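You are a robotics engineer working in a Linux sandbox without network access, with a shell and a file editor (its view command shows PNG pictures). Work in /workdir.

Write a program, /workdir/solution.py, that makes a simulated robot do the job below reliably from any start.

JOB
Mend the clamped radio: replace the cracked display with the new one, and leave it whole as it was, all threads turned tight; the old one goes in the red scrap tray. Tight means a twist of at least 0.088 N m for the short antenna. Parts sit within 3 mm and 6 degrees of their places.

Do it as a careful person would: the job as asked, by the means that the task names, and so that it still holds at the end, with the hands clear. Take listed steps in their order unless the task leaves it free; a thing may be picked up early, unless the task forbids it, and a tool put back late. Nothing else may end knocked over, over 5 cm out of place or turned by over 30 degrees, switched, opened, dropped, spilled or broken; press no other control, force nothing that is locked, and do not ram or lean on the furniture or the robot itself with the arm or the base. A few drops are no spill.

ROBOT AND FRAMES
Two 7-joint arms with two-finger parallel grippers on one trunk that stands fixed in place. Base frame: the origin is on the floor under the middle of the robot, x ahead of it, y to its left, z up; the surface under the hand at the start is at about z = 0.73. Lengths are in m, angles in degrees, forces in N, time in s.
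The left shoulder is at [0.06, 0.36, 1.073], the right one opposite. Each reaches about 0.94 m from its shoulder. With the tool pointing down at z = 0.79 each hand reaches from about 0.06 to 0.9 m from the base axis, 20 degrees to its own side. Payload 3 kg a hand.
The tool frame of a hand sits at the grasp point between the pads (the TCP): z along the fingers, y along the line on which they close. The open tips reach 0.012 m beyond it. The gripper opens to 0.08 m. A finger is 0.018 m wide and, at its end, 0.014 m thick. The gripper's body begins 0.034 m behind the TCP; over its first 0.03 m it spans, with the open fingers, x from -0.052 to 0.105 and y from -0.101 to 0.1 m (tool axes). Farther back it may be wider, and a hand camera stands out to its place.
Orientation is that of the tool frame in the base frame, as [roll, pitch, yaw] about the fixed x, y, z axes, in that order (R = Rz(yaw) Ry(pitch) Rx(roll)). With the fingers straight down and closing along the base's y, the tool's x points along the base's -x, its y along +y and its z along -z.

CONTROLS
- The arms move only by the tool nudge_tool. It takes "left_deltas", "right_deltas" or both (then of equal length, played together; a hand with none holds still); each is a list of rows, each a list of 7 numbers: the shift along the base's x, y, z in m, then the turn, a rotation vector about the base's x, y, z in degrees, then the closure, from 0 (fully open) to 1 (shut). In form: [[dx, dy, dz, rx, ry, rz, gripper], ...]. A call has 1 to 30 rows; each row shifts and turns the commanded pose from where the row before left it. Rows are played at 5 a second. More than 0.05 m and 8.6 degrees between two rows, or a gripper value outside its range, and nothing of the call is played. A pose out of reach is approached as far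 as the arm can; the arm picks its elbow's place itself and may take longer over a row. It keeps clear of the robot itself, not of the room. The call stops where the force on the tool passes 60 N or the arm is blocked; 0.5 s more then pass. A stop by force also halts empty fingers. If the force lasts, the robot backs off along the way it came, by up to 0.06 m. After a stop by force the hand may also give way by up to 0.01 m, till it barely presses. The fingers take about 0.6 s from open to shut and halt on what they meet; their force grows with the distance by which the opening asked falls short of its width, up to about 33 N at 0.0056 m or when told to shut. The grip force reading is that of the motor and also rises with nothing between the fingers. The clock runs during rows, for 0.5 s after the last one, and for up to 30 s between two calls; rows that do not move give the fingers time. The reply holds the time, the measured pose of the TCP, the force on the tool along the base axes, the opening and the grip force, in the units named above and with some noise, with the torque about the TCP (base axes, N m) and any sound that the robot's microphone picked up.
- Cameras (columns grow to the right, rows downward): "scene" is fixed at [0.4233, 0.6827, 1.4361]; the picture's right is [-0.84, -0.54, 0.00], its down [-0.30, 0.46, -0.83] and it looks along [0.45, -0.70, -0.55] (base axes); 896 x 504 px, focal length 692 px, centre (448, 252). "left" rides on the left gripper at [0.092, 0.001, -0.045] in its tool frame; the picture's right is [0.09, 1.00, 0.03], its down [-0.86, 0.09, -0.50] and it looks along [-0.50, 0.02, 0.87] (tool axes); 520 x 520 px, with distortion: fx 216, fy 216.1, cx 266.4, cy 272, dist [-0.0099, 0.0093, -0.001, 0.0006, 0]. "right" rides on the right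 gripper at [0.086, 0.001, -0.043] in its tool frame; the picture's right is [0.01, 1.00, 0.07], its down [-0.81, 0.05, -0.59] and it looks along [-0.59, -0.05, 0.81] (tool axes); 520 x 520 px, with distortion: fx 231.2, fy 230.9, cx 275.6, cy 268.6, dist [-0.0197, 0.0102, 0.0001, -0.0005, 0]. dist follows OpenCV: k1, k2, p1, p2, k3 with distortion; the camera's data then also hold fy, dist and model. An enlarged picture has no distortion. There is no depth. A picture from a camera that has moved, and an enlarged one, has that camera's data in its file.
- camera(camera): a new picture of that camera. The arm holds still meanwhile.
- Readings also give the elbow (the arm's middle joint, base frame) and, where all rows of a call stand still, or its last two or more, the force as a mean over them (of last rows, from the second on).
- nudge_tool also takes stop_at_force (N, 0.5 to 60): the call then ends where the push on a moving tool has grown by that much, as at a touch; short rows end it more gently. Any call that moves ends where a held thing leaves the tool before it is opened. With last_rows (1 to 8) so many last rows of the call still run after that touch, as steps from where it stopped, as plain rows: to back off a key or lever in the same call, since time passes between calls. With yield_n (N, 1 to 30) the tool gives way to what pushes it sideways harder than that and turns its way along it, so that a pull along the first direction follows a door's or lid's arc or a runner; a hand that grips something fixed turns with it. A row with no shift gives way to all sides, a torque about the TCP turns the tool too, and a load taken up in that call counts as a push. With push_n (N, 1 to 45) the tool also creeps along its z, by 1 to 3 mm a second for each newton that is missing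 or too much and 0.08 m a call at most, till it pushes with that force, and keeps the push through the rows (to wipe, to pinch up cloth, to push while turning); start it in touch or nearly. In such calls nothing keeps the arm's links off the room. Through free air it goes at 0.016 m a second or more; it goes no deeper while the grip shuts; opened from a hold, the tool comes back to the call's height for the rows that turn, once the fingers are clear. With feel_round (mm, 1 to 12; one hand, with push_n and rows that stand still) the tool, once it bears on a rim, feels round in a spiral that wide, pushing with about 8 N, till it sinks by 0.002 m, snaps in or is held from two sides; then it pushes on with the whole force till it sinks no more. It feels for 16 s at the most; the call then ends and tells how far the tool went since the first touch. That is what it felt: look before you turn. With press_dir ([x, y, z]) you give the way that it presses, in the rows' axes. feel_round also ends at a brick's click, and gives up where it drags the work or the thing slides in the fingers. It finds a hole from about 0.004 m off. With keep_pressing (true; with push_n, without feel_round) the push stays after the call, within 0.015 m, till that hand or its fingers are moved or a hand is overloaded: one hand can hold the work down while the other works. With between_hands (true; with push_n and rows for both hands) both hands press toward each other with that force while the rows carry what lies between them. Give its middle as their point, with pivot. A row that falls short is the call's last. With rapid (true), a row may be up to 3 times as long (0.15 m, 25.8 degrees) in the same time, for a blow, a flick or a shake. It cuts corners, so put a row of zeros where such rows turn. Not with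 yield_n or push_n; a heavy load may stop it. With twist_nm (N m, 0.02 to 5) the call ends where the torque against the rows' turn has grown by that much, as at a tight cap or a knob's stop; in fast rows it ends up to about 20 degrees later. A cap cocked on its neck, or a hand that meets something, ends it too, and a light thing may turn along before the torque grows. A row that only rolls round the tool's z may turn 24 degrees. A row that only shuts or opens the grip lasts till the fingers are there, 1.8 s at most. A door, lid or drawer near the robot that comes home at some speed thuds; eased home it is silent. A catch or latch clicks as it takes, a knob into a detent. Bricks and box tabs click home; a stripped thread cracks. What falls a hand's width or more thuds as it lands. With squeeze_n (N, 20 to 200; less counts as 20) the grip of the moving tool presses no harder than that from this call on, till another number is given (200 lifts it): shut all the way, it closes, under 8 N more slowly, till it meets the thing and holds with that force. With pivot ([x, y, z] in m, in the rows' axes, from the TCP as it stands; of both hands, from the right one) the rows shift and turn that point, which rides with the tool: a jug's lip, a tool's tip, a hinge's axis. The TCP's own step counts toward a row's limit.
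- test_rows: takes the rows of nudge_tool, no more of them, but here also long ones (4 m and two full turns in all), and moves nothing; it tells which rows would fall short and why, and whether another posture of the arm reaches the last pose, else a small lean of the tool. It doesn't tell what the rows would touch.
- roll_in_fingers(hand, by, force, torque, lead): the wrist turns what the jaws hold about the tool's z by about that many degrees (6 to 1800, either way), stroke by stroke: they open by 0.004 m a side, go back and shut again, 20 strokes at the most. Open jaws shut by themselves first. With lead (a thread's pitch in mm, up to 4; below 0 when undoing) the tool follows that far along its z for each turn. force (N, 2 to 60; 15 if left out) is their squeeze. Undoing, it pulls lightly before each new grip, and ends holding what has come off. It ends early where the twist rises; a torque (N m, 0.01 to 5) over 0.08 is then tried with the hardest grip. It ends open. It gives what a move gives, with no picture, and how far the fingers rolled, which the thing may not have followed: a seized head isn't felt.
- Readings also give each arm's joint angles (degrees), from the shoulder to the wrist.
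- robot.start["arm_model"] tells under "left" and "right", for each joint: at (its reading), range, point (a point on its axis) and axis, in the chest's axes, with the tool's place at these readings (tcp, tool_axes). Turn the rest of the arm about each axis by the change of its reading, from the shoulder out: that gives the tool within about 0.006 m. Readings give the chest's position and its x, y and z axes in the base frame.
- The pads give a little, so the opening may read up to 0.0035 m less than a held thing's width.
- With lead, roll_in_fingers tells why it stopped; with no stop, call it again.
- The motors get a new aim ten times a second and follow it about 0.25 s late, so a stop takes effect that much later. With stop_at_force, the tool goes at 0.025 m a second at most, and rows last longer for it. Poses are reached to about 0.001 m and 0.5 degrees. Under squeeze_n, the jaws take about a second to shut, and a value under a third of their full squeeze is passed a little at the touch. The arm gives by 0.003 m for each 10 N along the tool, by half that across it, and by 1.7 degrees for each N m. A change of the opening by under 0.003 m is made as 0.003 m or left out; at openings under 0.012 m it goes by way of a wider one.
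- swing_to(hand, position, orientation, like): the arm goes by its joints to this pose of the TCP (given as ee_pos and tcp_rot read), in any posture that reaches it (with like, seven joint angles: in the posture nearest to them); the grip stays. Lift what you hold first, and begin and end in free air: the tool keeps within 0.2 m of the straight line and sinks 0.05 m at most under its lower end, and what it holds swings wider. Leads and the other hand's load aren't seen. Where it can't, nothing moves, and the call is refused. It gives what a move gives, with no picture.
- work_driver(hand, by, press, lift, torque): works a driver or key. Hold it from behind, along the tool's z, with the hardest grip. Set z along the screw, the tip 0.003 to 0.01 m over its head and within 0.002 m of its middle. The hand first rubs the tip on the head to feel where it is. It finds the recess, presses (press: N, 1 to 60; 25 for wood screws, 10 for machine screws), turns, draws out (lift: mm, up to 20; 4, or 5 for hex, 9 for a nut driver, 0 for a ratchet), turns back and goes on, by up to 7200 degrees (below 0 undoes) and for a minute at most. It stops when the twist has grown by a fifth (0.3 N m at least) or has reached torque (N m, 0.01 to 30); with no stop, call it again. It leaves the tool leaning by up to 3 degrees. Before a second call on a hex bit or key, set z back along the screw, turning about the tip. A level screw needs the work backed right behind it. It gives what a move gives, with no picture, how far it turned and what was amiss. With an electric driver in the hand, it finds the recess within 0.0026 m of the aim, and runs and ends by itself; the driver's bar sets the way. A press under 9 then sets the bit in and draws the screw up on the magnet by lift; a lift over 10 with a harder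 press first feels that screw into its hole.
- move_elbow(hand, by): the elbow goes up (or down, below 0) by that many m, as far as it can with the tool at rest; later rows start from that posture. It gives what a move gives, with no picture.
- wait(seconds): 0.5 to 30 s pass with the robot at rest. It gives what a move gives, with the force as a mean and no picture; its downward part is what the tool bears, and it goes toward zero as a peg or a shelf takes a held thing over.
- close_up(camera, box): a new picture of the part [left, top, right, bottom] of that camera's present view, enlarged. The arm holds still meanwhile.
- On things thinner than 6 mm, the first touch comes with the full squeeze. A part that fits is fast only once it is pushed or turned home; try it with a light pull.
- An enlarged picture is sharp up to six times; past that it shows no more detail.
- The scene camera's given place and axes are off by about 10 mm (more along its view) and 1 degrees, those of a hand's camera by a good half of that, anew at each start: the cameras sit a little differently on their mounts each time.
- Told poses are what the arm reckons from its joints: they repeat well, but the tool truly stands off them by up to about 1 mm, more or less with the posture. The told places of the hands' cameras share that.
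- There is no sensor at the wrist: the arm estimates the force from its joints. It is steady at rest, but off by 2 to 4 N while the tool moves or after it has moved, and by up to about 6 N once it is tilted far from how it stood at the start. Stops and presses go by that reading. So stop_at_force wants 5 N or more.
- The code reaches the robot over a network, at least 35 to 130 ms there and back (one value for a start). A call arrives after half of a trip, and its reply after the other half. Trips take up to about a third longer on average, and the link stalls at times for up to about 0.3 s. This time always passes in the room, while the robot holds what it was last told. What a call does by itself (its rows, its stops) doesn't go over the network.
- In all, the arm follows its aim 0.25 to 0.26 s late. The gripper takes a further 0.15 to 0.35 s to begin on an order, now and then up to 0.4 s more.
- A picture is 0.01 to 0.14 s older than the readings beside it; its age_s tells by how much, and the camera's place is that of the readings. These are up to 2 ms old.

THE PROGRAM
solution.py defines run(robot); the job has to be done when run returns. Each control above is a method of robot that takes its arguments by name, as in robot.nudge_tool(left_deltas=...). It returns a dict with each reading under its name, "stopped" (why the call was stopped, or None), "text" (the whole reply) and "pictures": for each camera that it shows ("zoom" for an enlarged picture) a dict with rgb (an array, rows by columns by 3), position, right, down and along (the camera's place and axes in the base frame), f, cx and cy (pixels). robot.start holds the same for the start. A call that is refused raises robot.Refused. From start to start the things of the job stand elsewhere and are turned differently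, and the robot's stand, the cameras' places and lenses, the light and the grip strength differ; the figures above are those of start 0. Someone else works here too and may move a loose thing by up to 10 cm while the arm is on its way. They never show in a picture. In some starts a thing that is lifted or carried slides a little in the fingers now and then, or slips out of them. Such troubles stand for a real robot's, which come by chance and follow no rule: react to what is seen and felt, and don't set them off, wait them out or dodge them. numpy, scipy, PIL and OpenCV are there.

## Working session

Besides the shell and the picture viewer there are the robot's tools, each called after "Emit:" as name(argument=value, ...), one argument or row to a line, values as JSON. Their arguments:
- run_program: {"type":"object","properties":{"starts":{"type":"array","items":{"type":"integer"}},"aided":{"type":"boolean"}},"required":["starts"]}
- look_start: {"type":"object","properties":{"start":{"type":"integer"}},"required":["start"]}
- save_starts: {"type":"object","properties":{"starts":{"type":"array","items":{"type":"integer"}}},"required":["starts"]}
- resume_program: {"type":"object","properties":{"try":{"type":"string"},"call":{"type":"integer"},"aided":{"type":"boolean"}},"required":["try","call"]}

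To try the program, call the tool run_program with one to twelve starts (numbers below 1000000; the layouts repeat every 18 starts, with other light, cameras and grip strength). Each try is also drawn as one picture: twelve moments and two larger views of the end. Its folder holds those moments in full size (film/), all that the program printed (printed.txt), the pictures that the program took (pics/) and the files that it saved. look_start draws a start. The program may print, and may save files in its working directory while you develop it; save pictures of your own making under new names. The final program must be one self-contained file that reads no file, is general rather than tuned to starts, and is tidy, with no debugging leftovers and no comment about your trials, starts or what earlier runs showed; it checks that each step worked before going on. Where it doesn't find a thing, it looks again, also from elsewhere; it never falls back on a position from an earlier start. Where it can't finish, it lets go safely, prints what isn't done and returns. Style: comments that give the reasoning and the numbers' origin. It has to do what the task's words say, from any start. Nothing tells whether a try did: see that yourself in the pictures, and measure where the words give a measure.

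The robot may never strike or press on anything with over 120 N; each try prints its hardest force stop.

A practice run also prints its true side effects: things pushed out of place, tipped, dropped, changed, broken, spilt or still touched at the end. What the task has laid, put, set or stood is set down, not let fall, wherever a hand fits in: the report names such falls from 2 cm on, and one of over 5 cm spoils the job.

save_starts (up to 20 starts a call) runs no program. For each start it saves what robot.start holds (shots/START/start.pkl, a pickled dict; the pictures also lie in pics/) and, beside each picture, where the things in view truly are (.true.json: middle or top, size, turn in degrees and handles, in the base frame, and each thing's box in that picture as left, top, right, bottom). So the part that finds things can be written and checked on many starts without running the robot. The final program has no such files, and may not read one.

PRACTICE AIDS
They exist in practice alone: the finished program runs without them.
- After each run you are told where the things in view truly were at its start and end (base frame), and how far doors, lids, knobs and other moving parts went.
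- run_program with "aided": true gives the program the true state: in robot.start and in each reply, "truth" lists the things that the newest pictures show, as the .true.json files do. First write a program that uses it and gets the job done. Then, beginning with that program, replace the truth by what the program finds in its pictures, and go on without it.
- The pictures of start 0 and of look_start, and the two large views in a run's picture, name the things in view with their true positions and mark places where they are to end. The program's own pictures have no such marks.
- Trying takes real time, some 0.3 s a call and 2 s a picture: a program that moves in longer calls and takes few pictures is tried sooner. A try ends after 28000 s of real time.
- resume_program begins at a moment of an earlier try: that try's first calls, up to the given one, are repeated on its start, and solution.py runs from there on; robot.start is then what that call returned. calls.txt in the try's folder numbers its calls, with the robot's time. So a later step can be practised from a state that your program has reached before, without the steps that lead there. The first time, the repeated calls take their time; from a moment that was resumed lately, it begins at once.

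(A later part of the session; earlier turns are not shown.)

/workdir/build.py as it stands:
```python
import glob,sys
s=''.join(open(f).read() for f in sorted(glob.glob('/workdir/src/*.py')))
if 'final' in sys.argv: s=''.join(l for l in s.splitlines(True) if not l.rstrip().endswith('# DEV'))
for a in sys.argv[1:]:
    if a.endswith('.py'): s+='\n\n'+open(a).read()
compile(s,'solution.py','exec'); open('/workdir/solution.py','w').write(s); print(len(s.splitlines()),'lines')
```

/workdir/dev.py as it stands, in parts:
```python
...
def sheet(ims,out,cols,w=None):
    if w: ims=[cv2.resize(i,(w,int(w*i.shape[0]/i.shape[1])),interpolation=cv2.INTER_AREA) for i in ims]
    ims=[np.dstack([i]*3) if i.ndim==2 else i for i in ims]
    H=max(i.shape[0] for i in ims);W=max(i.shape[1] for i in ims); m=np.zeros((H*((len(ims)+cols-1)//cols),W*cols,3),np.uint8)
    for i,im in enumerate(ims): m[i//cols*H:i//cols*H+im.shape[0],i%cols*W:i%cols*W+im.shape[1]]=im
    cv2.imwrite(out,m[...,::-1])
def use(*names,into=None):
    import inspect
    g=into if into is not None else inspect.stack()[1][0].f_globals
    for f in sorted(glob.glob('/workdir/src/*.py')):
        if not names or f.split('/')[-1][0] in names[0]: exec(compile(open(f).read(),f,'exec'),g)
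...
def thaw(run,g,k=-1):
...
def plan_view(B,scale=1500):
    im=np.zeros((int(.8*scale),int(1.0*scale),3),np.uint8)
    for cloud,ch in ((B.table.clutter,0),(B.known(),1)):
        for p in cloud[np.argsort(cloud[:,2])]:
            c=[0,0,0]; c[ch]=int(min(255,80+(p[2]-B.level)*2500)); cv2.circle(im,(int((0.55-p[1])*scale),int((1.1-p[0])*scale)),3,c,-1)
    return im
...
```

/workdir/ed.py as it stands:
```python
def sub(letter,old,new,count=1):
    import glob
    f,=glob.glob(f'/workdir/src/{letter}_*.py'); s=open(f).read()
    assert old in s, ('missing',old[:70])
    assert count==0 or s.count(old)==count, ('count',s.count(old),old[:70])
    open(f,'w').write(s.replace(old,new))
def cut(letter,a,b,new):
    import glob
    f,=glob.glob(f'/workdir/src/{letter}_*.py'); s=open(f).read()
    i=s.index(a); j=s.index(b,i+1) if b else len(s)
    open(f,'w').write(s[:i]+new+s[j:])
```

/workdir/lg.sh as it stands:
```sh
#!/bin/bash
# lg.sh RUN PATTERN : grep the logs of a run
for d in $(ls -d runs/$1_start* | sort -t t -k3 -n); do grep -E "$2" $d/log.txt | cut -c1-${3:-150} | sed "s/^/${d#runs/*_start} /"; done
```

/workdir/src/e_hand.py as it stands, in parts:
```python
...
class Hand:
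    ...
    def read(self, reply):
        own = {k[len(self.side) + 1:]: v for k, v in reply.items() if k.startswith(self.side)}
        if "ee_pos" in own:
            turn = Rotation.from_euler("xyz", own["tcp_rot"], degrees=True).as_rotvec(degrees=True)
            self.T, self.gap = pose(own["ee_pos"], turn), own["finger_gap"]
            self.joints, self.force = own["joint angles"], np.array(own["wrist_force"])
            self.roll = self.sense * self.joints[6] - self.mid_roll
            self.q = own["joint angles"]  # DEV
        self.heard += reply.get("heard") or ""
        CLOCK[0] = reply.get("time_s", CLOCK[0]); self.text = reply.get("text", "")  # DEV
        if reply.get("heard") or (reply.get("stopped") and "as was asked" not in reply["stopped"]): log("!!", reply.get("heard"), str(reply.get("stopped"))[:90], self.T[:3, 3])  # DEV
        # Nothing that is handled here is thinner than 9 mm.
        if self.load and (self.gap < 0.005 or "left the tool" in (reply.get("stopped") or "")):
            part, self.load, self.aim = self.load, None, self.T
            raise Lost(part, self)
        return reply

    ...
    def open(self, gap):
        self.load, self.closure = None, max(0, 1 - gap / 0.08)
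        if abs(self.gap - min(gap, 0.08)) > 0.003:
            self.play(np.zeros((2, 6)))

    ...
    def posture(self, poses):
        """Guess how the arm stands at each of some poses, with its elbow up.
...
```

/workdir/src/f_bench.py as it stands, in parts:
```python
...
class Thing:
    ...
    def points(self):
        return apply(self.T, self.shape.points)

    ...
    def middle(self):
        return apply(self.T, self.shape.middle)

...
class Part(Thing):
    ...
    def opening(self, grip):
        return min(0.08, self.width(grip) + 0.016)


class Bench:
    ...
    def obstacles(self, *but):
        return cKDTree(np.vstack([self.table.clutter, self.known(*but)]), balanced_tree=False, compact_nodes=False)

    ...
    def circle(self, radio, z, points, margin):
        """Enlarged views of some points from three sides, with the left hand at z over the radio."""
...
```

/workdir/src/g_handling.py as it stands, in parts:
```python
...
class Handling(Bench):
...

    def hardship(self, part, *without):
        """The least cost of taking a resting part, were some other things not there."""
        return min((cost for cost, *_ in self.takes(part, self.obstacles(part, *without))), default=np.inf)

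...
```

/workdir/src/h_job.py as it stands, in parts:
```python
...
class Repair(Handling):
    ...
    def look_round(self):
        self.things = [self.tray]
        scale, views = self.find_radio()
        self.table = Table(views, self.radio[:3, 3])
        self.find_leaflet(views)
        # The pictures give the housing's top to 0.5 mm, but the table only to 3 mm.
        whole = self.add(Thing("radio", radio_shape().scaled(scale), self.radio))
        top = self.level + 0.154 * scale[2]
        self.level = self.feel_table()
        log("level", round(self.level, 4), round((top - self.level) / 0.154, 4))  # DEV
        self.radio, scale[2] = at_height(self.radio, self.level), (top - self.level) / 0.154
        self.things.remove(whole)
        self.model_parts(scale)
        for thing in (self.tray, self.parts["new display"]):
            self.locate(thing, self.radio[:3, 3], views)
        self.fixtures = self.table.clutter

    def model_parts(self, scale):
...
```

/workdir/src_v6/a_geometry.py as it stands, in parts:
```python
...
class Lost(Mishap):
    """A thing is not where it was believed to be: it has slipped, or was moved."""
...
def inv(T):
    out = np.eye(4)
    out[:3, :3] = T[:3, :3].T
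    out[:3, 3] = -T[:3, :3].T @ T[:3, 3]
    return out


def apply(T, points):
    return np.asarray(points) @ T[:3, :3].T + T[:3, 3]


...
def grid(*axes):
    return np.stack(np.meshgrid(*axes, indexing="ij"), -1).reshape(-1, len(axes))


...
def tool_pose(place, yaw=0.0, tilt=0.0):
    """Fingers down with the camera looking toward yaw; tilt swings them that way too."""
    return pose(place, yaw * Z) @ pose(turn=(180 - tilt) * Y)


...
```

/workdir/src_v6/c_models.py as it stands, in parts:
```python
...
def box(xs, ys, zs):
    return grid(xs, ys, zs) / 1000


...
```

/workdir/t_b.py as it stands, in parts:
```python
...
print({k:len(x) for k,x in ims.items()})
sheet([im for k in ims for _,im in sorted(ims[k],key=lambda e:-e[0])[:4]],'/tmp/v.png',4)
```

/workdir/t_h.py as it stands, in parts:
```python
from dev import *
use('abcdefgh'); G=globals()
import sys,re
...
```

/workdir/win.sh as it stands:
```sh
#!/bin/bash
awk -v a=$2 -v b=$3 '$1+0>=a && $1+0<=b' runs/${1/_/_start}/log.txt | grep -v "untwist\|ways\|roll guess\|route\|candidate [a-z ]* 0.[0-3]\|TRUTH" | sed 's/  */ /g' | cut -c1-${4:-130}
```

```bash
cd /workdir && ./lg.sh 037 'RECOVER|off [0-9]|blocked|passed|60 N' 130; for d in runs/037_*; do echo -n "${d#runs/037_start}:$(grep -c ' slide ' $d/log.txt) "; done
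```

```text
97  456.2 RECOVER the channel knob is not where it should be
97  642.9 RECOVER the channel knob is not where it should be
97  761.3 RECOVER the channel knob is not where it should be
97  880.2 RECOVER the channel knob is not where it should be
97 1056.2 RECOVER the channel knob is not where it should be
97 1218.0 RECOVER the volume knob is not where it should be
97 1273.2 RECOVER the channel knob is not where it should be
100  235.7 RECOVER the antenna is not where it should be
100  564.4 RECOVER the antenna is not where it should be
100  626.4 RECOVER the antenna is not where it should be
100  723.6 RECOVER the antenna is not where it should be
102  539.8 RECOVER the volume knob is not where it should be
103  299.6 RECOVER the antenna is not where it should be
105  350.2 RECOVER the cracked display is not where it should be
105  395.4 RECOVER the scrap tray is not where it should be
105  407.4 RECOVER the cracked display is not where it should be
105  600.9 RECOVER the housing has slid in the fingers
105  738.0 RECOVER the volume knob is not where it should be
106  461.4 RECOVER the volume knob is not where it should be
107  306.8 RECOVER the housing is not where it should be
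107  307.9 !! None stopped in row 3 (left hand): the force on the tool passed its limit at 86 N (the readings [ 0.652  -0.0225  0.8709
107  309.0 !! None stopped in row 3 (left hand): the force on the tool passed its limit at 86 N (the readings [ 0.652  -0.0224  0.8711
107  309.0 off 0.14845081459106338 40.25816994485515 [29.1, 40.8, 4.6, 88.6, -3.8, 51.0, 31.0] [ 6.9 -3.   0.7]
107  309.0 RECOVER the left hand did not get where it was sent
107  310.1 !! None stopped in row 3 (left hand): the force on the tool passed its limit at 74 N (the readings [ 0.6521 -0.0224  0.8712
107  311.3 !! None stopped in row 3 (left hand): the force on the tool passed its limit at 75 N (the readings [ 0.652  -0.0224  0.8713
107  311.3 off 0.14825992159970366 40.165174153777336 [28.9, 41.0, 4.7, 88.2, -3.6, 51.7, 30.8] [10.6 -3.9  0.8]
107  312.7 RECOVER the left hand did not get where it was sent
107  313.9 !! None stopped in row 3 (left hand): the force on the tool passed its limit at 72 N (the readings [ 0.6525 -0.0224  0.8715
107  315.0 !! None stopped in row 3 (left hand): the force on the tool passed its limit at 75 N (the readings [ 0.6526 -0.0225  0.8716
107  315.0 off 0.14812794220884365 40.18804892567794 [28.6, 42.2, 5.1, 85.5, -2.9, 55.3, 30.3] [ 7.4 -2.2  0.5]
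107  315.0 RECOVER the left hand did not get where it was sent
107  316.1 !! None stopped in row 3 (left hand): the force on the tool passed its limit at 85 N (the readings [ 0.6525 -0.0225  0.8717
107  317.2 !! None stopped in row 3 (left hand): the force on the tool passed its limit at 93 N (the readings [ 0.6519 -0.0227  0.8727
107  317.2 off 0.14686137719083497 39.94670128288024 [28.8, 42.3, 5.0, 85.0, -3.0, 56.3, 30.8] [ 8.9 -6.3 -8.7]
107  318.6 RECOVER the left hand did not get where it was sent
107  319.8 !! None stopped in row 4 (left hand): the force on the tool passed its limit at 70 N (the readings [ 0.6522 -0.0227  0.8729
107  320.9 !! None stopped in row 3 (left hand): the force on the tool passed its limit at 75 N (the readings [ 0.6522 -0.0227  0.8729
107  320.9 off 0.14675387469411005 40.11251244293726 [28.4, 43.2, 5.3, 83.2, -2.5, 58.7, 30.3] [ 8.7 -4.8 -6.6]
107  322.4 RECOVER the left hand did not get where it was sent
107  323.5 !! None stopped in row 3 (left hand): the force on the tool passed its limit at 69 N (the readings [ 0.6524 -0.0227  0.8731
107  324.6 !! None stopped in row 2 (left hand): the force on the tool passed its limit at 85 N (the readings [ 0.6522 -0.0227  0.8734
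107  324.6 off 0.14627730424688093 40.20879409009825 [28.3, 44.0, 5.4, 81.5, -2.2, 60.7, 30.2] [ 8.8 -3.8 -7.7]
107  326.0 RECOVER the left hand did not get where it was sent
107  327.1 !! None stopped in row 3 (left hand): the force on the tool passed its limit at 73 N (the readings [ 0.6524 -0.0228  0.8736
107  328.2 !! None stopped in row 2 (left hand): the force on the tool passed its limit at 74 N (the readings [ 0.6524 -0.0228  0.8736
107  328.2 off 0.14613111171666932 40.38601054961324 [28.1, 44.9, 5.6, 79.6, -1.8, 63.1, 30.0] [ 7.2 -4.  -6.3]
107  330.8 !! None stopped in row 3 (left hand): the force on the tool passed its limit at 70 N (the readings [ 0.6485 -0.0228  0.876 
107  330.8 off 0.6263281584161772 28.81537555276695 [28.0, 45.1, 5.8, 79.0, -1.5, 64.5, 29.8] [0.3 0.5 1.4]
100:5 101:5 102:9 103:13 104:5 105:5 106:5 107:0 96:6 97:2 98:5 99:12 
```

```bash
cd /workdir && ./win.sh 037_107 0 309 170 | grep -v cand; ls runs/037_start107/film; echo; ./win.sh 037_97 440 1500 150 | grep -v "candidate [a-z ]* 0.4"; grep " radio 0" runs/037_start97/log.txt
```

```text
 0.0 ===== find the radio, the tray and the new display
 12.1 mount left [ 0.6 -4.2 4.9] 0.95
 27.0 radio 0.56 [ 0.6521 -0.0099 0.6972] [1.0051 1.0051 0.9886]
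 45.7 radio 0.68 [ 0.6516 -0.0103 0.6969] -3.7 [1.0255 1.0255 0.9917]
 45.7 leaflet 0.9 [ 0.855 -0.043 0.6969] [1.0688 0.9483 1.0118]
 60.4 level 0.6928 1.0182
 60.4 tray size [0.0975 0.088 0.022 ]
 60.4 locate scrap tray 0.77 [ 0.5361 -0.1811 0.6928]
 102.0 locate new display 0.58 [ 0.7852 -0.1659 0.6928]
 102.0 ===== take off the antenna
 139.1 close antenna 0.0139 0.0168 1
 140.1 pulled antenna [ 0.0467 -0.1432 0.0179] [-0.0064 -0.0998 0.1433]
 204.8 roll {} -900.0 0.024 [0.1 0.3 4.6]
 214.1 close antenna 0.0139 0.0168 1
 222.5 !! None it has come off its thread and is still held [0.6602 0.0097 0.9273]
 222.5 roll {} -170.0 0.0139 [ 0.2 -0.4 9.9]
 224.5 hold antenna 0.52 [ 1.6 -0. -0.4] [ 0. 0.1 -0. ]
 224.5 plan antenna 5 0.0
 224.5 placing antenna left [0.5708 0.2087 0.7592] [ -0. -0. -60.]
 231.0 hold antenna 0.66 [-0.3986 0.0553 0.557 ] [ 0.1 0. -0. ]
 235.5 set down antenna 2.5
 238.2 still antenna 0.88 [ 1.2 -1.6 0. ] 0.0
 238.2 ===== take off the volume knob
 248.4 close volume knob 0.018 0.0183 1
 249.4 pulled volume knob [-0.0151 -0.0916 0.4742] [-0.2061 -0.0866 -0.0565]
 251.8 !! pop None [ 0.6572 -0.0324 0.9027]
 251.8 hold volume knob 0.85 [0.5849 0.0053 0.8247] [ 0. -0. 0.]
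 251.8 plan volume knob 17 0.0
 251.8 placing volume knob left [0.72 0.1294 0.7082] [ 0. -0. -90.]
 256.2 hold volume knob 0.85 [-0.0987 0.0514 0.0942] [ 0. -0. 0.]
 261.1 set down volume knob 0.0
 263.6 still volume knob 0.89 [ 0.1616 -0.0359 0. ] 0.0
 263.6 ===== take off the channel knob
 272.9 close channel knob 0.0139 0.0144 1
 273.9 pulled channel knob [ 0.2196 -0.2314 -0.4258] [ 0. 0. -0.0567]
 276.3 !! pop None [ 0.6593 -0.013 0.8991]
 276.3 hold channel knob 0.91 [0.3399 0.0244 1.0718] [-0. -0. 0.]
 276.3 plan channel knob 16 0.1
 276.3 placing channel knob left [0.65 0.1397 0.7072] [ 0. 0. -90.]
 280.5 hold channel knob 0.96 [ 0.4652 -0.0102 -0.3154] [ 0. -0. 0.]
 285.2 set down channel knob 0.9
 287.7 still channel knob 0.95 [-0.017 0.0338 0. ] 0.0
 287.7 ===== take off the housing
 303.8 close housing 0.0617 0.0615 1
 304.8 pulled housing [ 0.5573 -0.0285 0.4869] [-0.0064 -0.0998 0.1433]
 306.8 !! None stopped in row 8 (left hand): the held thing left the tool; the commanded pose is now the [ 0.6528 -0.0101 0.871 ]
 306.8 RECOVER the housing is not where it should be
 307.9 !! None stopped in row 3 (left hand): the force on the tool passed its limit at 86 N (the readings [ 0.652 -0.0225 0.8709]
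 309.0 !! None stopped in row 3 (left hand): the force on the tool passed its limit at 86 N (the readings [ 0.652 -0.0224 0.8711]
 309.0 off 0.14845081459106338 40.25816994485515 [29.1, 40.8, 4.6, 88.6, -3.8, 51.0, 31.0] [ 6.9 -3. 0.7]
 309.0 RECOVER the left hand did not get where it was sent
00_0s.png
01_12s.png
02_36s.png
03_49s.png
04_59s.png
05_87s.png
06_126s.png
07_205s.png
08_234s.png
09_261s.png
10_308s.png
11_331s.png

 442.0 still channel knob 0.89 [-0.7 1.4 0. ] 0.0
 450.8 close channel knob 0.0132 0.0137 1
 456.2 !! thud stopped in row 19 (left hand): the held thing left the tool; the commanded pose is now the [0.6084 0.1199 0.8963]
 456.2 RECOVER the channel knob is not where it should be
 457.9 !! thud None [0.6088 0.1199 1.0125]
 469.8 seat channel knob 0.15 [-1.4 0.6 19.4]
 500.4 locate channel knob 0.28 [0.6047 0.1226 0.8539]
 541.4 locate channel knob 0.28 [0.6059 0.1416 0.8539]
 589.3 candidate channel knob 0.51 0.0 5 [0.6065 0.182 0.6995] [-0.9957 0.0922 0. ] -185
 589.3 candidate channel knob 0.5 0.0 5 [0.6072 0.1822 0.6975] [ 0.9834 -0.0988 0.1524] -6
 589.3 locate channel knob 0.51 [0.6162 0.1811 0.6995]
 622.2 plan channel knob 117 19.0
 622.2 pick channel knob left [0.6065 0.182 0.7079] [-20. 2. -95.]
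 634.4 still channel knob 0.4 [-0.8128 0.0486 0. ] 0.9
 641.6 close channel knob 0.0225 0.0194 1
 642.9 RECOVER the channel knob is not where it should be
 676.0 locate channel knob 0.44 [0.5968 0.1831 0.6995]
 717.9 candidate channel knob 0.5 0.0 5 [0.6062 0.1824 0.6982] [ 0.994 -0.0776 0.077 ] -5
 717.9 locate channel knob 0.46 [0.5963 0.1833 0.6995]
 740.8 plan channel knob 99 18.3
 740.8 pick channel knob left [0.6059 0.1825 0.7079] [ -28. 10. -110.]
 753.0 still channel knob 0.64 [2.4 5.8 0. ] 2.3
 759.9 close channel knob 0.0233 0.0194 1
 761.3 RECOVER the channel knob is not where it should be
 794.8 locate channel knob 0.42 [0.6037 0.1889 0.6965]
 835.6 locate channel knob 0.46 [0.5965 0.183 0.6995]
 859.3 plan channel knob 99 19.3
 859.3 pick channel knob left [0.6062 0.1823 0.7079] [-30. 2. -95.]
 870.7 still channel knob 0.77 [-0.3 6.8 0. ] 1.3
 878.0 close channel knob 0.0225 0.0194 1
 880.2 RECOVER the channel knob is not where it should be
 913.5 locate channel knob 0.45 [0.5965 0.1834 0.6995]
 956.8 candidate channel knob 0.5 0.0 4 [0.6071 0.1824 0.6978] [ 0.9878 -0.0983 0.1208] -1
 956.8 locate channel knob 0.44 [0.597 0.183 0.6995]
1004.4 locate channel knob 0.45 [0.5967 0.1831 0.6995]
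1035.7 plan channel knob 117 19.5
1035.7 pick channel knob left [0.6063 0.1825 0.7079] [-29. -6. -79.]
1046.7 still channel knob 0.64 [-1.3 6.6 0. ] 1.0
1054.9 close channel knob 0.0233 0.0194 1
1056.2 RECOVER the channel knob is not where it should be
1089.8 candidate channel knob 0.5 0.0 5 [0.6068 0.1823 0.6975] [ 0.9754 -0.1016 0.1956] 5
1089.8 locate channel knob 0.46 [0.5962 0.1833 0.6995]
1132.3 candidate channel knob 0.5 0.0 4 [0.6113 0.1783 0.6985] [0.0636 0.989 0.1333] 86
1132.3 locate channel knob 0.44 [0.597 0.183 0.6995]
1179.8 candidate channel knob 0.5 0.0 5 [0.6065 0.1822 0.6976] [ 0.995 -0.0899 0.0437] -3
1179.8 locate channel knob 0.48 [0.6161 0.1815 0.6995]
1179.8 make room volume knob 9.696252014841098
1212.0 plan volume knob 1182 0.1
1212.0 pick volume knob left [0.6708 0.2601 0.7077] [ 0. -0. -0.]
1218.0 still volume knob 0.0 [0. 0. 0.] 0.0
1218.0 RECOVER the volume knob is not where it should be
1251.3 candidate volume knob 0.63 0.0 4 [0.7525 0.2489 0.7009] [0. 0. 1.] 3
1251.3 locate volume knob 0.63 [0.7525 0.2489 0.6927]
1256.5 plan channel knob 191 18.3
1256.5 pick channel knob left [0.6065 0.1824 0.7079] [-47. 17. 70.]
1267.5 still channel knob 0.52 [-0.4 -1.6 0. ] 0.7
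1273.2 RECOVER the channel knob is not where it should be
1306.7 locate channel knob 0.44 [0.6122 0.188 0.6995]
1347.5 candidate channel knob 0.5 0.0 5 [0.607 0.1823 0.6978] [ 0.9851 -0.0979 0.1414] -5
1347.5 locate channel knob 0.45 [0.5968 0.1832 0.6995]
1396.3 candidate channel knob 0.51 0.0 5 [0.6064 0.1826 0.6979] [ 0.993 -0.0689 0.0956] -1
1396.3 locate channel knob 0.47 [0.5963 0.1835 0.6995]
1428.4 plan channel knob 153 19.6
1428.4 pick channel knob left [0.6059 0.1827 0.7079] [-50. 4. 85.]
1440.2 still channel knob 0.54 [-0.9 -1.5 0. ] 0.7
1447.1 close channel knob 0.0225 0.0194 1
  24.5 radio 0.48 [0.6013 0.112  0.6962] [0.9596 0.9596 0.9785]
  43.6 radio 0.69 [0.5994 0.112  0.6968] -5.7 [0.9753 0.9753 0.976 ]
```

```bash
cd /workdir && python -c "
import cv2
a=cv2.imread('runs/037_start107/film.png'); print(a.shape)
b=cv2.imread('runs/037_start107/film/10_308s.png'); print(b.shape)
"; sed -n '150,160p' runs/037_start107/calls.txt
```

```text
(1000, 1280, 3)
(400, 640, 3)
150 297.1 s nudge_tool
151 298.1 s nudge_tool
152 300.9 s nudge_tool
153 302.8 s nudge_tool
154 303.8 s nudge_tool
155 304.8 s nudge_tool
156 306.8 s nudge_tool
157 307.9 s nudge_tool
158 308.0 s test_rows
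159 309.0 s nudge_tool
160 310.1 s nudge_tool
```

View /workdir/runs/037_start107/film.png

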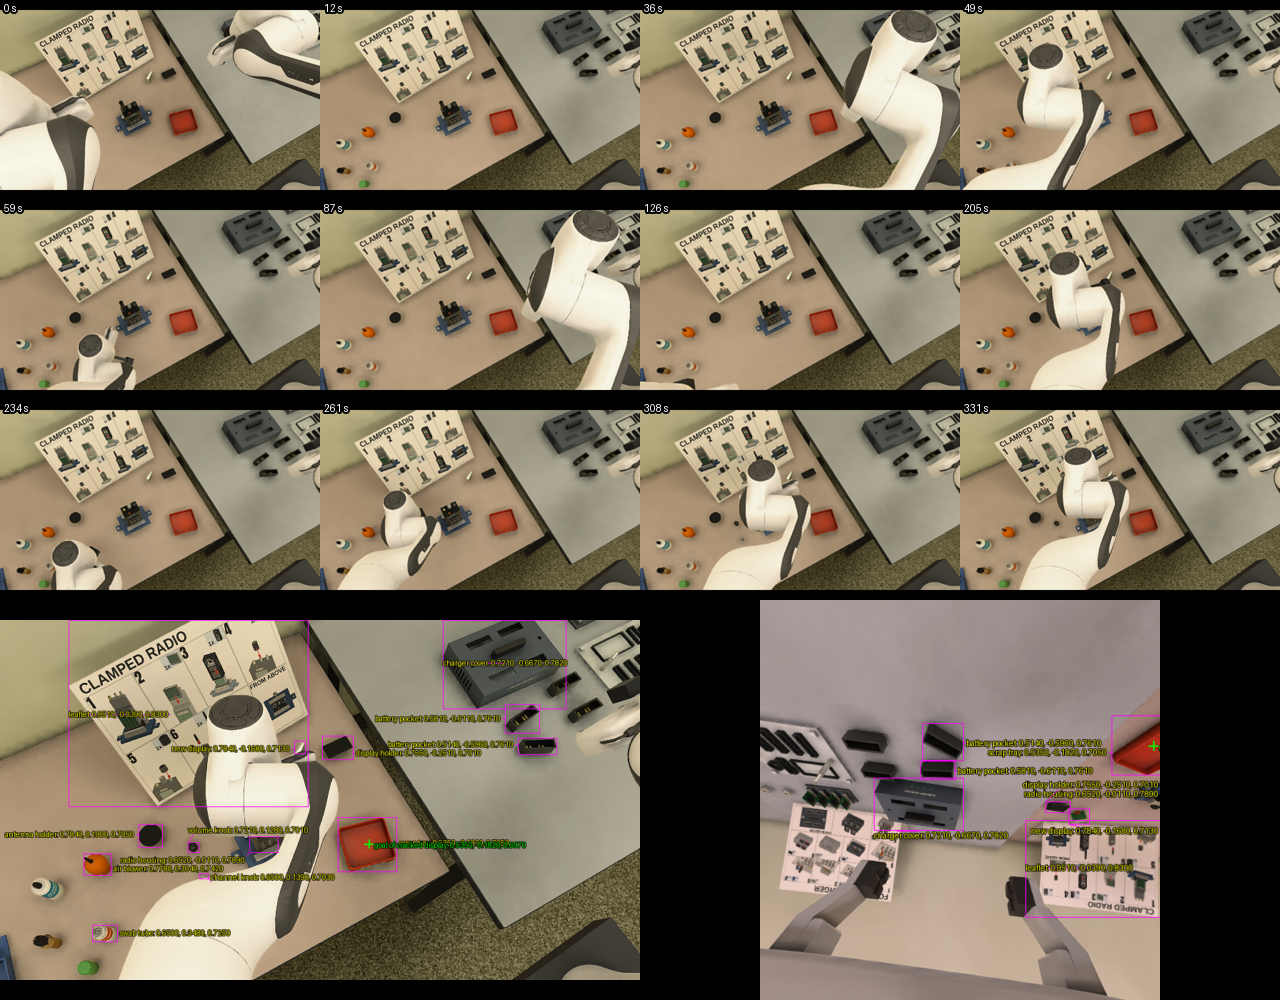

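```bash
cd /workdir && export OMP_NUM_THREADS=1 && cat > e1.py <<'E'
from ed import *
sub('e','''            part, self.load, self.aim = self.load, None, self.T
            raise Lost(part, self)
''','''            part, self.aim = self.load, self.T
            self.open(part.opening(inv(self.hold)))  # the emptied fingers may have shut on something fixed
            raise Lost(part, self)
''')
sub('h','''        self.fixtures = self.table.clutter
''','''        bolts = apply(self.radio, box([0], (-70, 70), [0]) * scale)  # the clamp's; they look much like a knob
        self.fixtures = np.vstack([self.table.clutter, bolts])
''')
E
python e1.py && python build.py && cat > t_r.py <<'E'
from dev import *
use('abcdefgh'); G=globals()
ims=[]
for run,t,name in (('031_1',965,'volume knob'),('033_21',939,'channel knob'),('033_23',764,'channel knob'),('033_26',1555,'channel knob'),('033_26',1824,'volume knob'),('034_45',834,'channel knob'),('034_55',945,'volume knob'),('033_33',2394,'antenna'),('033_32',753,'cracked display')):
    B=thaw('runs/'+run.replace('_','_start'),G,t); part=B.parts[name]; obs=B.obstacles(part)
    for h in B.hands: h.body=h.BODY*(1,1 if h.side=='left' else -1,1,1)
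    print(run,name,part.middle,apply(inv(B.radio),part.middle),part.T[:3,2].round(1),'hardship',round(B.hardship(part),1))
    place=part.middle.copy(); place[2]=part.points[:,2].min()+0.015
    keys=grid(range(0,360,15),range(-60,61,10)); poses=np.array([tool_pose(place,y,t) for y,t in keys])
    for h in B.hands:
        room=h.room(poses,0.032,obs,B.level); ease=h.posture(poses)[0]
        for k in np.argsort(-np.where(ease>0,room,-9+ease))[:1]:
            per={t.name:round(float(h.room(poses[k][None],0.032,cKDTree(apply(t.T,t.skin)),B.level)[0])*1000) for t in B.things if t.T is not None and t is not part and h.room(poses[k][None],0.032,cKDTree(apply(t.T,t.skin)),B.level)[0]<0.02}
            print('   ',h.side,keys[k],round(room[k]*1000,1),round(ease[k],2),per if room[k]>-1 else '',h.room(poses[k][None],0.032,cKDTree(B.table.clutter),B.level).round(3)*1000)
    im=plan_view(B,520); p=part.middle; cv2.circle(im,(int((0.55-p[1])*520),int((1.1-p[0])*520)),9,(255,255,0),2); cv2.putText(im,run,(5,20),0,.6,(255,255,0),2); ims.append(im)
sheet(ims,'/tmp/v.png',3)
E
python t_r.py
```

```text
1959 lines
031_1 volume knob [0.9058 0.1237 0.7317] [ 0.197  -0.0084  0.0092] [-0.8 -0.5  0. ] hardship inf
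    right [30 50] -1000.0 -3.08  [-1000.]
    left [330  50] -1000.0 -0.08  [-1000.]
033_21 channel knob [0.6448 0.118  0.7355] [0.0254 0.0654 0.0097] [0. 0. 1.] hardship 5.6
    right [135 -50] 1.2 0.5 {'chassis': 1, 'housing': 8} [39.]
    left [ 45 -50] 2.4 1.0 {'chassis': 2, 'housing': 6, 'new display': 20} [13.]
033_23 channel knob [0.9474 0.0598 0.7305] [0.2299 0.0519 0.0072] [ 0.6 -0.8 -0. ] hardship inf
    right [15 50] -1000.0 -3.3  [-1000.]
    left [150 -50] -54.5 -1.89 {'scrap tray': 10, 'chassis': -54, 'antenna': -32, 'volume knob': 10, 'housing': -54, 'new display': -36} [inf]
033_26 channel knob [0.6284 0.1619 0.7105] [0.0284 0.0491 0.0184] [0. 0. 1.] hardship inf
    right [135 -30] -10.8 0.15 {'chassis': -9, 'antenna': -9, 'housing': -11, 'new display': 8} [inf]
    left [  0 -20] -1.2 1.0 {'chassis': 0, 'housing': -1, 'new display': 12} [inf]
033_26 volume knob [0.8348 0.2102 0.6997] [0.2379 0.0819 0.0076] [0. 0. 1.] hardship inf
    right [45 50] -1000.0 -3.05  [-1000.]
    left [210 -50] -7.0 0.63 {'chassis': 7, 'antenna': 15, 'housing': 6, 'new display': 18} [-7.]
034_45 channel knob [0.7825 0.0303 0.7443] [ 0.0869 -0.0296  0.007 ] [0.5 0.9 0. ] hardship inf
    right [270 -40] -3.8 0.27 {'scrap tray': -4, 'chassis': -3, 'housing': -4, 'cracked display': 9} [51.]
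    left [315  10] -3.4 0.9 {'scrap tray': 0, 'chassis': -3, 'housing': -2, 'cracked display': 18, 'new display': 14} [37.]
034_55 volume knob [0.7701 0.4566 0.7318] [0.1107 0.341  0.0093] [-0.9 -0.4  0. ] hardship inf
    right [45 50] -1000.0 -6.49  [-1000.]
    left [225 -30] 0.7 1.0 {} [1.]
033_33 antenna [ 0.8397 -0.0365  0.7385] [0.1742 0.0934 0.0081] [ 0.3  1.  -0. ] hardship inf
    right [60 30] -19.6 0.23 {'leaflet': -20, 'chassis': -11, 'volume knob': -13, 'channel knob': -8, 'housing': -12, 'new display': 11} [inf]
    left [165 -50] 9.7 0.12 {'leaflet': 14, 'chassis': 11, 'housing': 10} [45.]
033_32 cracked display [0.6616 0.1742 0.7458] [-0.0229 -0.0112  0.0196] [ 0.6  0.1 -0.8] hardship inf
    right [195 -20] -5.5 1.0 {'chassis': -6} [58.]
    left [195 -20] -5.5 1.0 {'chassis': -6} [58.]
```

View /tmp/v.png

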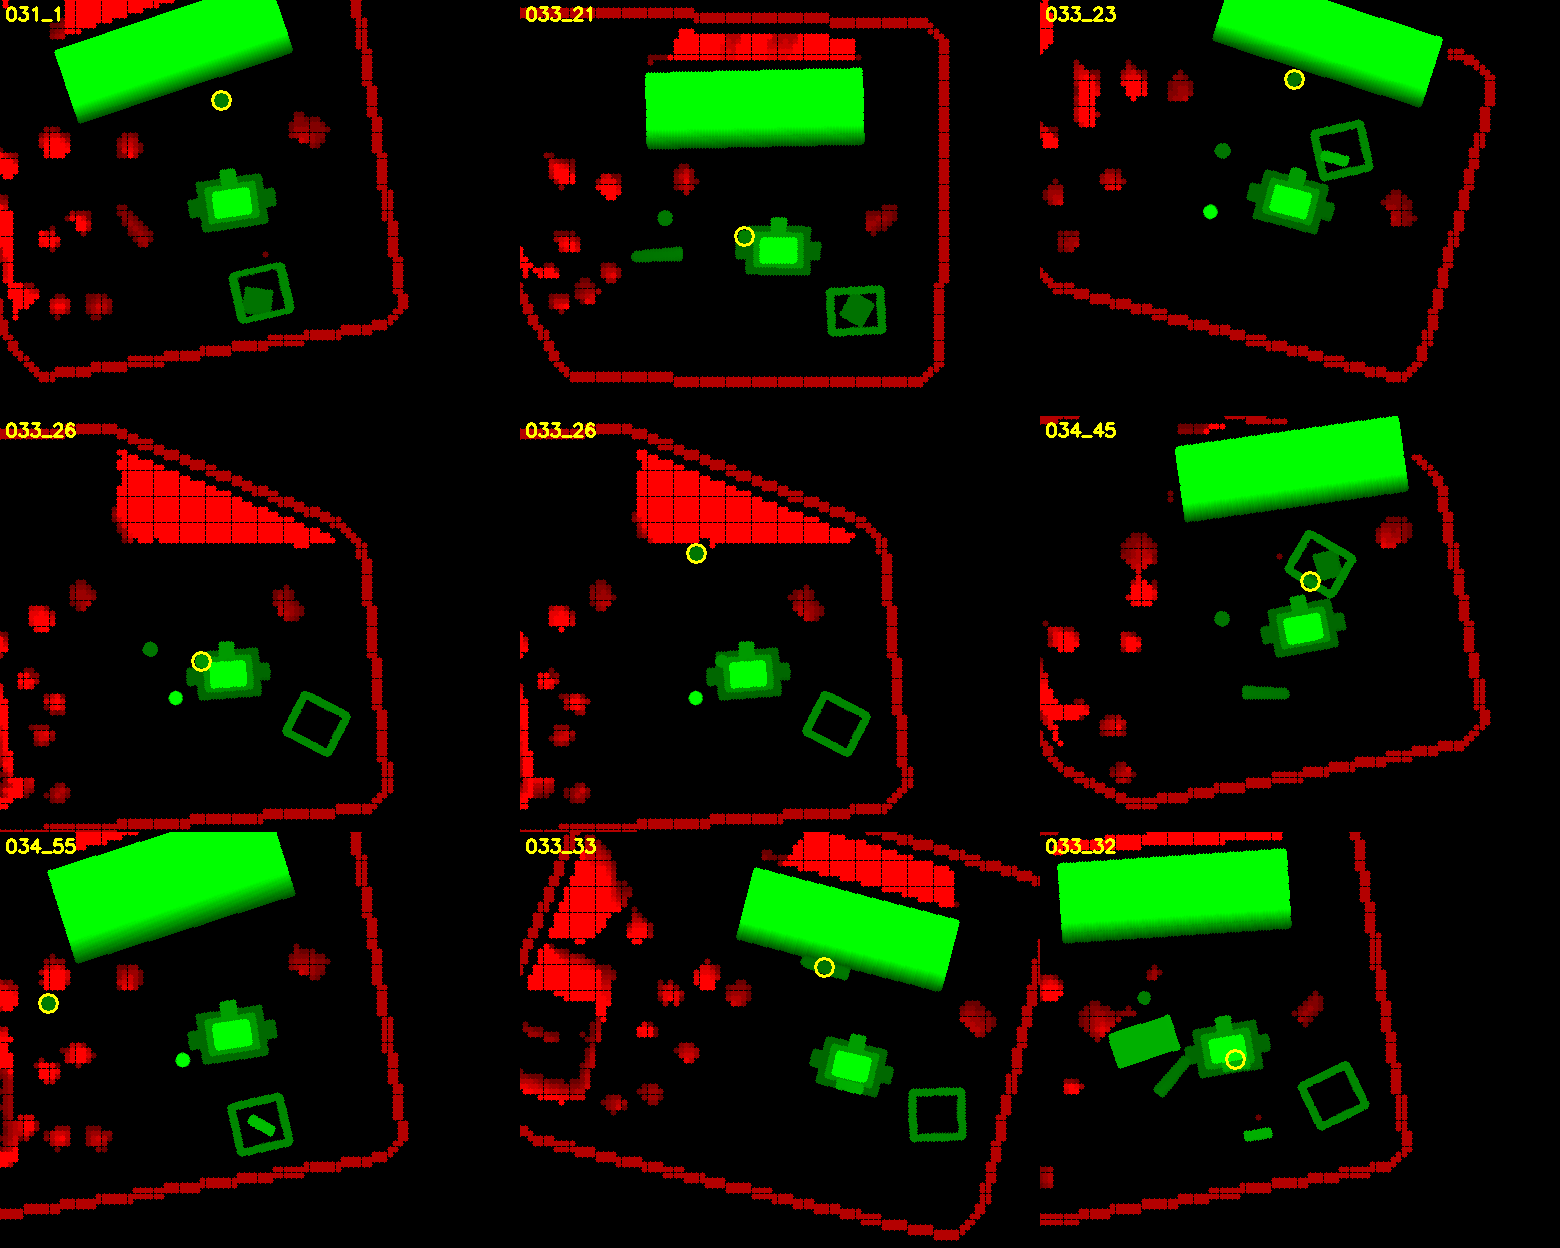

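```bash
cd /workdir && ls && wc -l src/*.py && cat build.py && cat ed.py
```

```text
build.py
cal.pkl
cases
dev.py
drop.py
e1.py
ed.py
layouts.py
lg.sh
mkcases.py
mont.py
pics
radio.pkl
runs
sfm.pkl
shots
show.sh
solution.py
src
src_v1
src_v2
src_v3
src_v4
src_v5
src_v6
start0
summ.py
t_b.py
t_bias.py
t_c.py
t_cal.py
t_d.py
t_disp0.py
t_dry.py
t_e.py
t_f.py
t_find.py
t_g.py
t_h.py
t_h2.py
t_hand.py
t_hold.py
t_i.py
t_id.py
t_j.py
t_k.py
t_kfit.py
t_kfit2.py
t_l.py
t_leaf.py
t_p.py
t_pad0.py
t_pad1.py
t_park.py
t_plan.py
t_post.py
t_q.py
t_r.py
t_radio0.py
t_rank.py
t_s.py
t_sfm.py
t_t.py
t_table.py
t_v.py
t_w.py
t_w2.py
t_x.py
tries.py
win.sh
x_base.py
x_collect.py
x_elbow.py
  198 src/a_geometry.py
  278 src/b_fit.py
  137 src/c_models.py
   61 src/d_table.py
  288 src/e_hand.py
  438 src/f_bench.py
  280 src/g_handling.py
  279 src/h_job.py
 1959 total
import glob,sys
s=''.join(open(f).read() for f in sorted(glob.glob('/workdir/src/*.py')))
if 'final' in sys.argv: s=''.join(l for l in s.splitlines(True) if not l.rstrip().endswith('# DEV'))
for a in sys.argv[1:]:
    if a.endswith('.py'): s+='\n\n'+open(a).read()
compile(s,'solution.py','exec'); open('/workdir/solution.py','w').write(s); print(len(s.splitlines()),'lines')
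def sub(letter,old,new,count=1):
    import glob
    f,=glob.glob(f'/workdir/src/{letter}_*.py'); s=open(f).read()
    assert old in s, ('missing',old[:70])
    assert count==0 or s.count(old)==count, ('count',s.count(old),old[:70])
    open(f,'w').write(s.replace(old,new))
def cut(letter,a,b,new):
    import glob
    f,=glob.glob(f'/workdir/src/{letter}_*.py'); s=open(f).read()
    i=s.index(a); j=s.index(b,i+1) if b else len(s)
    open(f,'w').write(s[:i]+new+s[j:])
```

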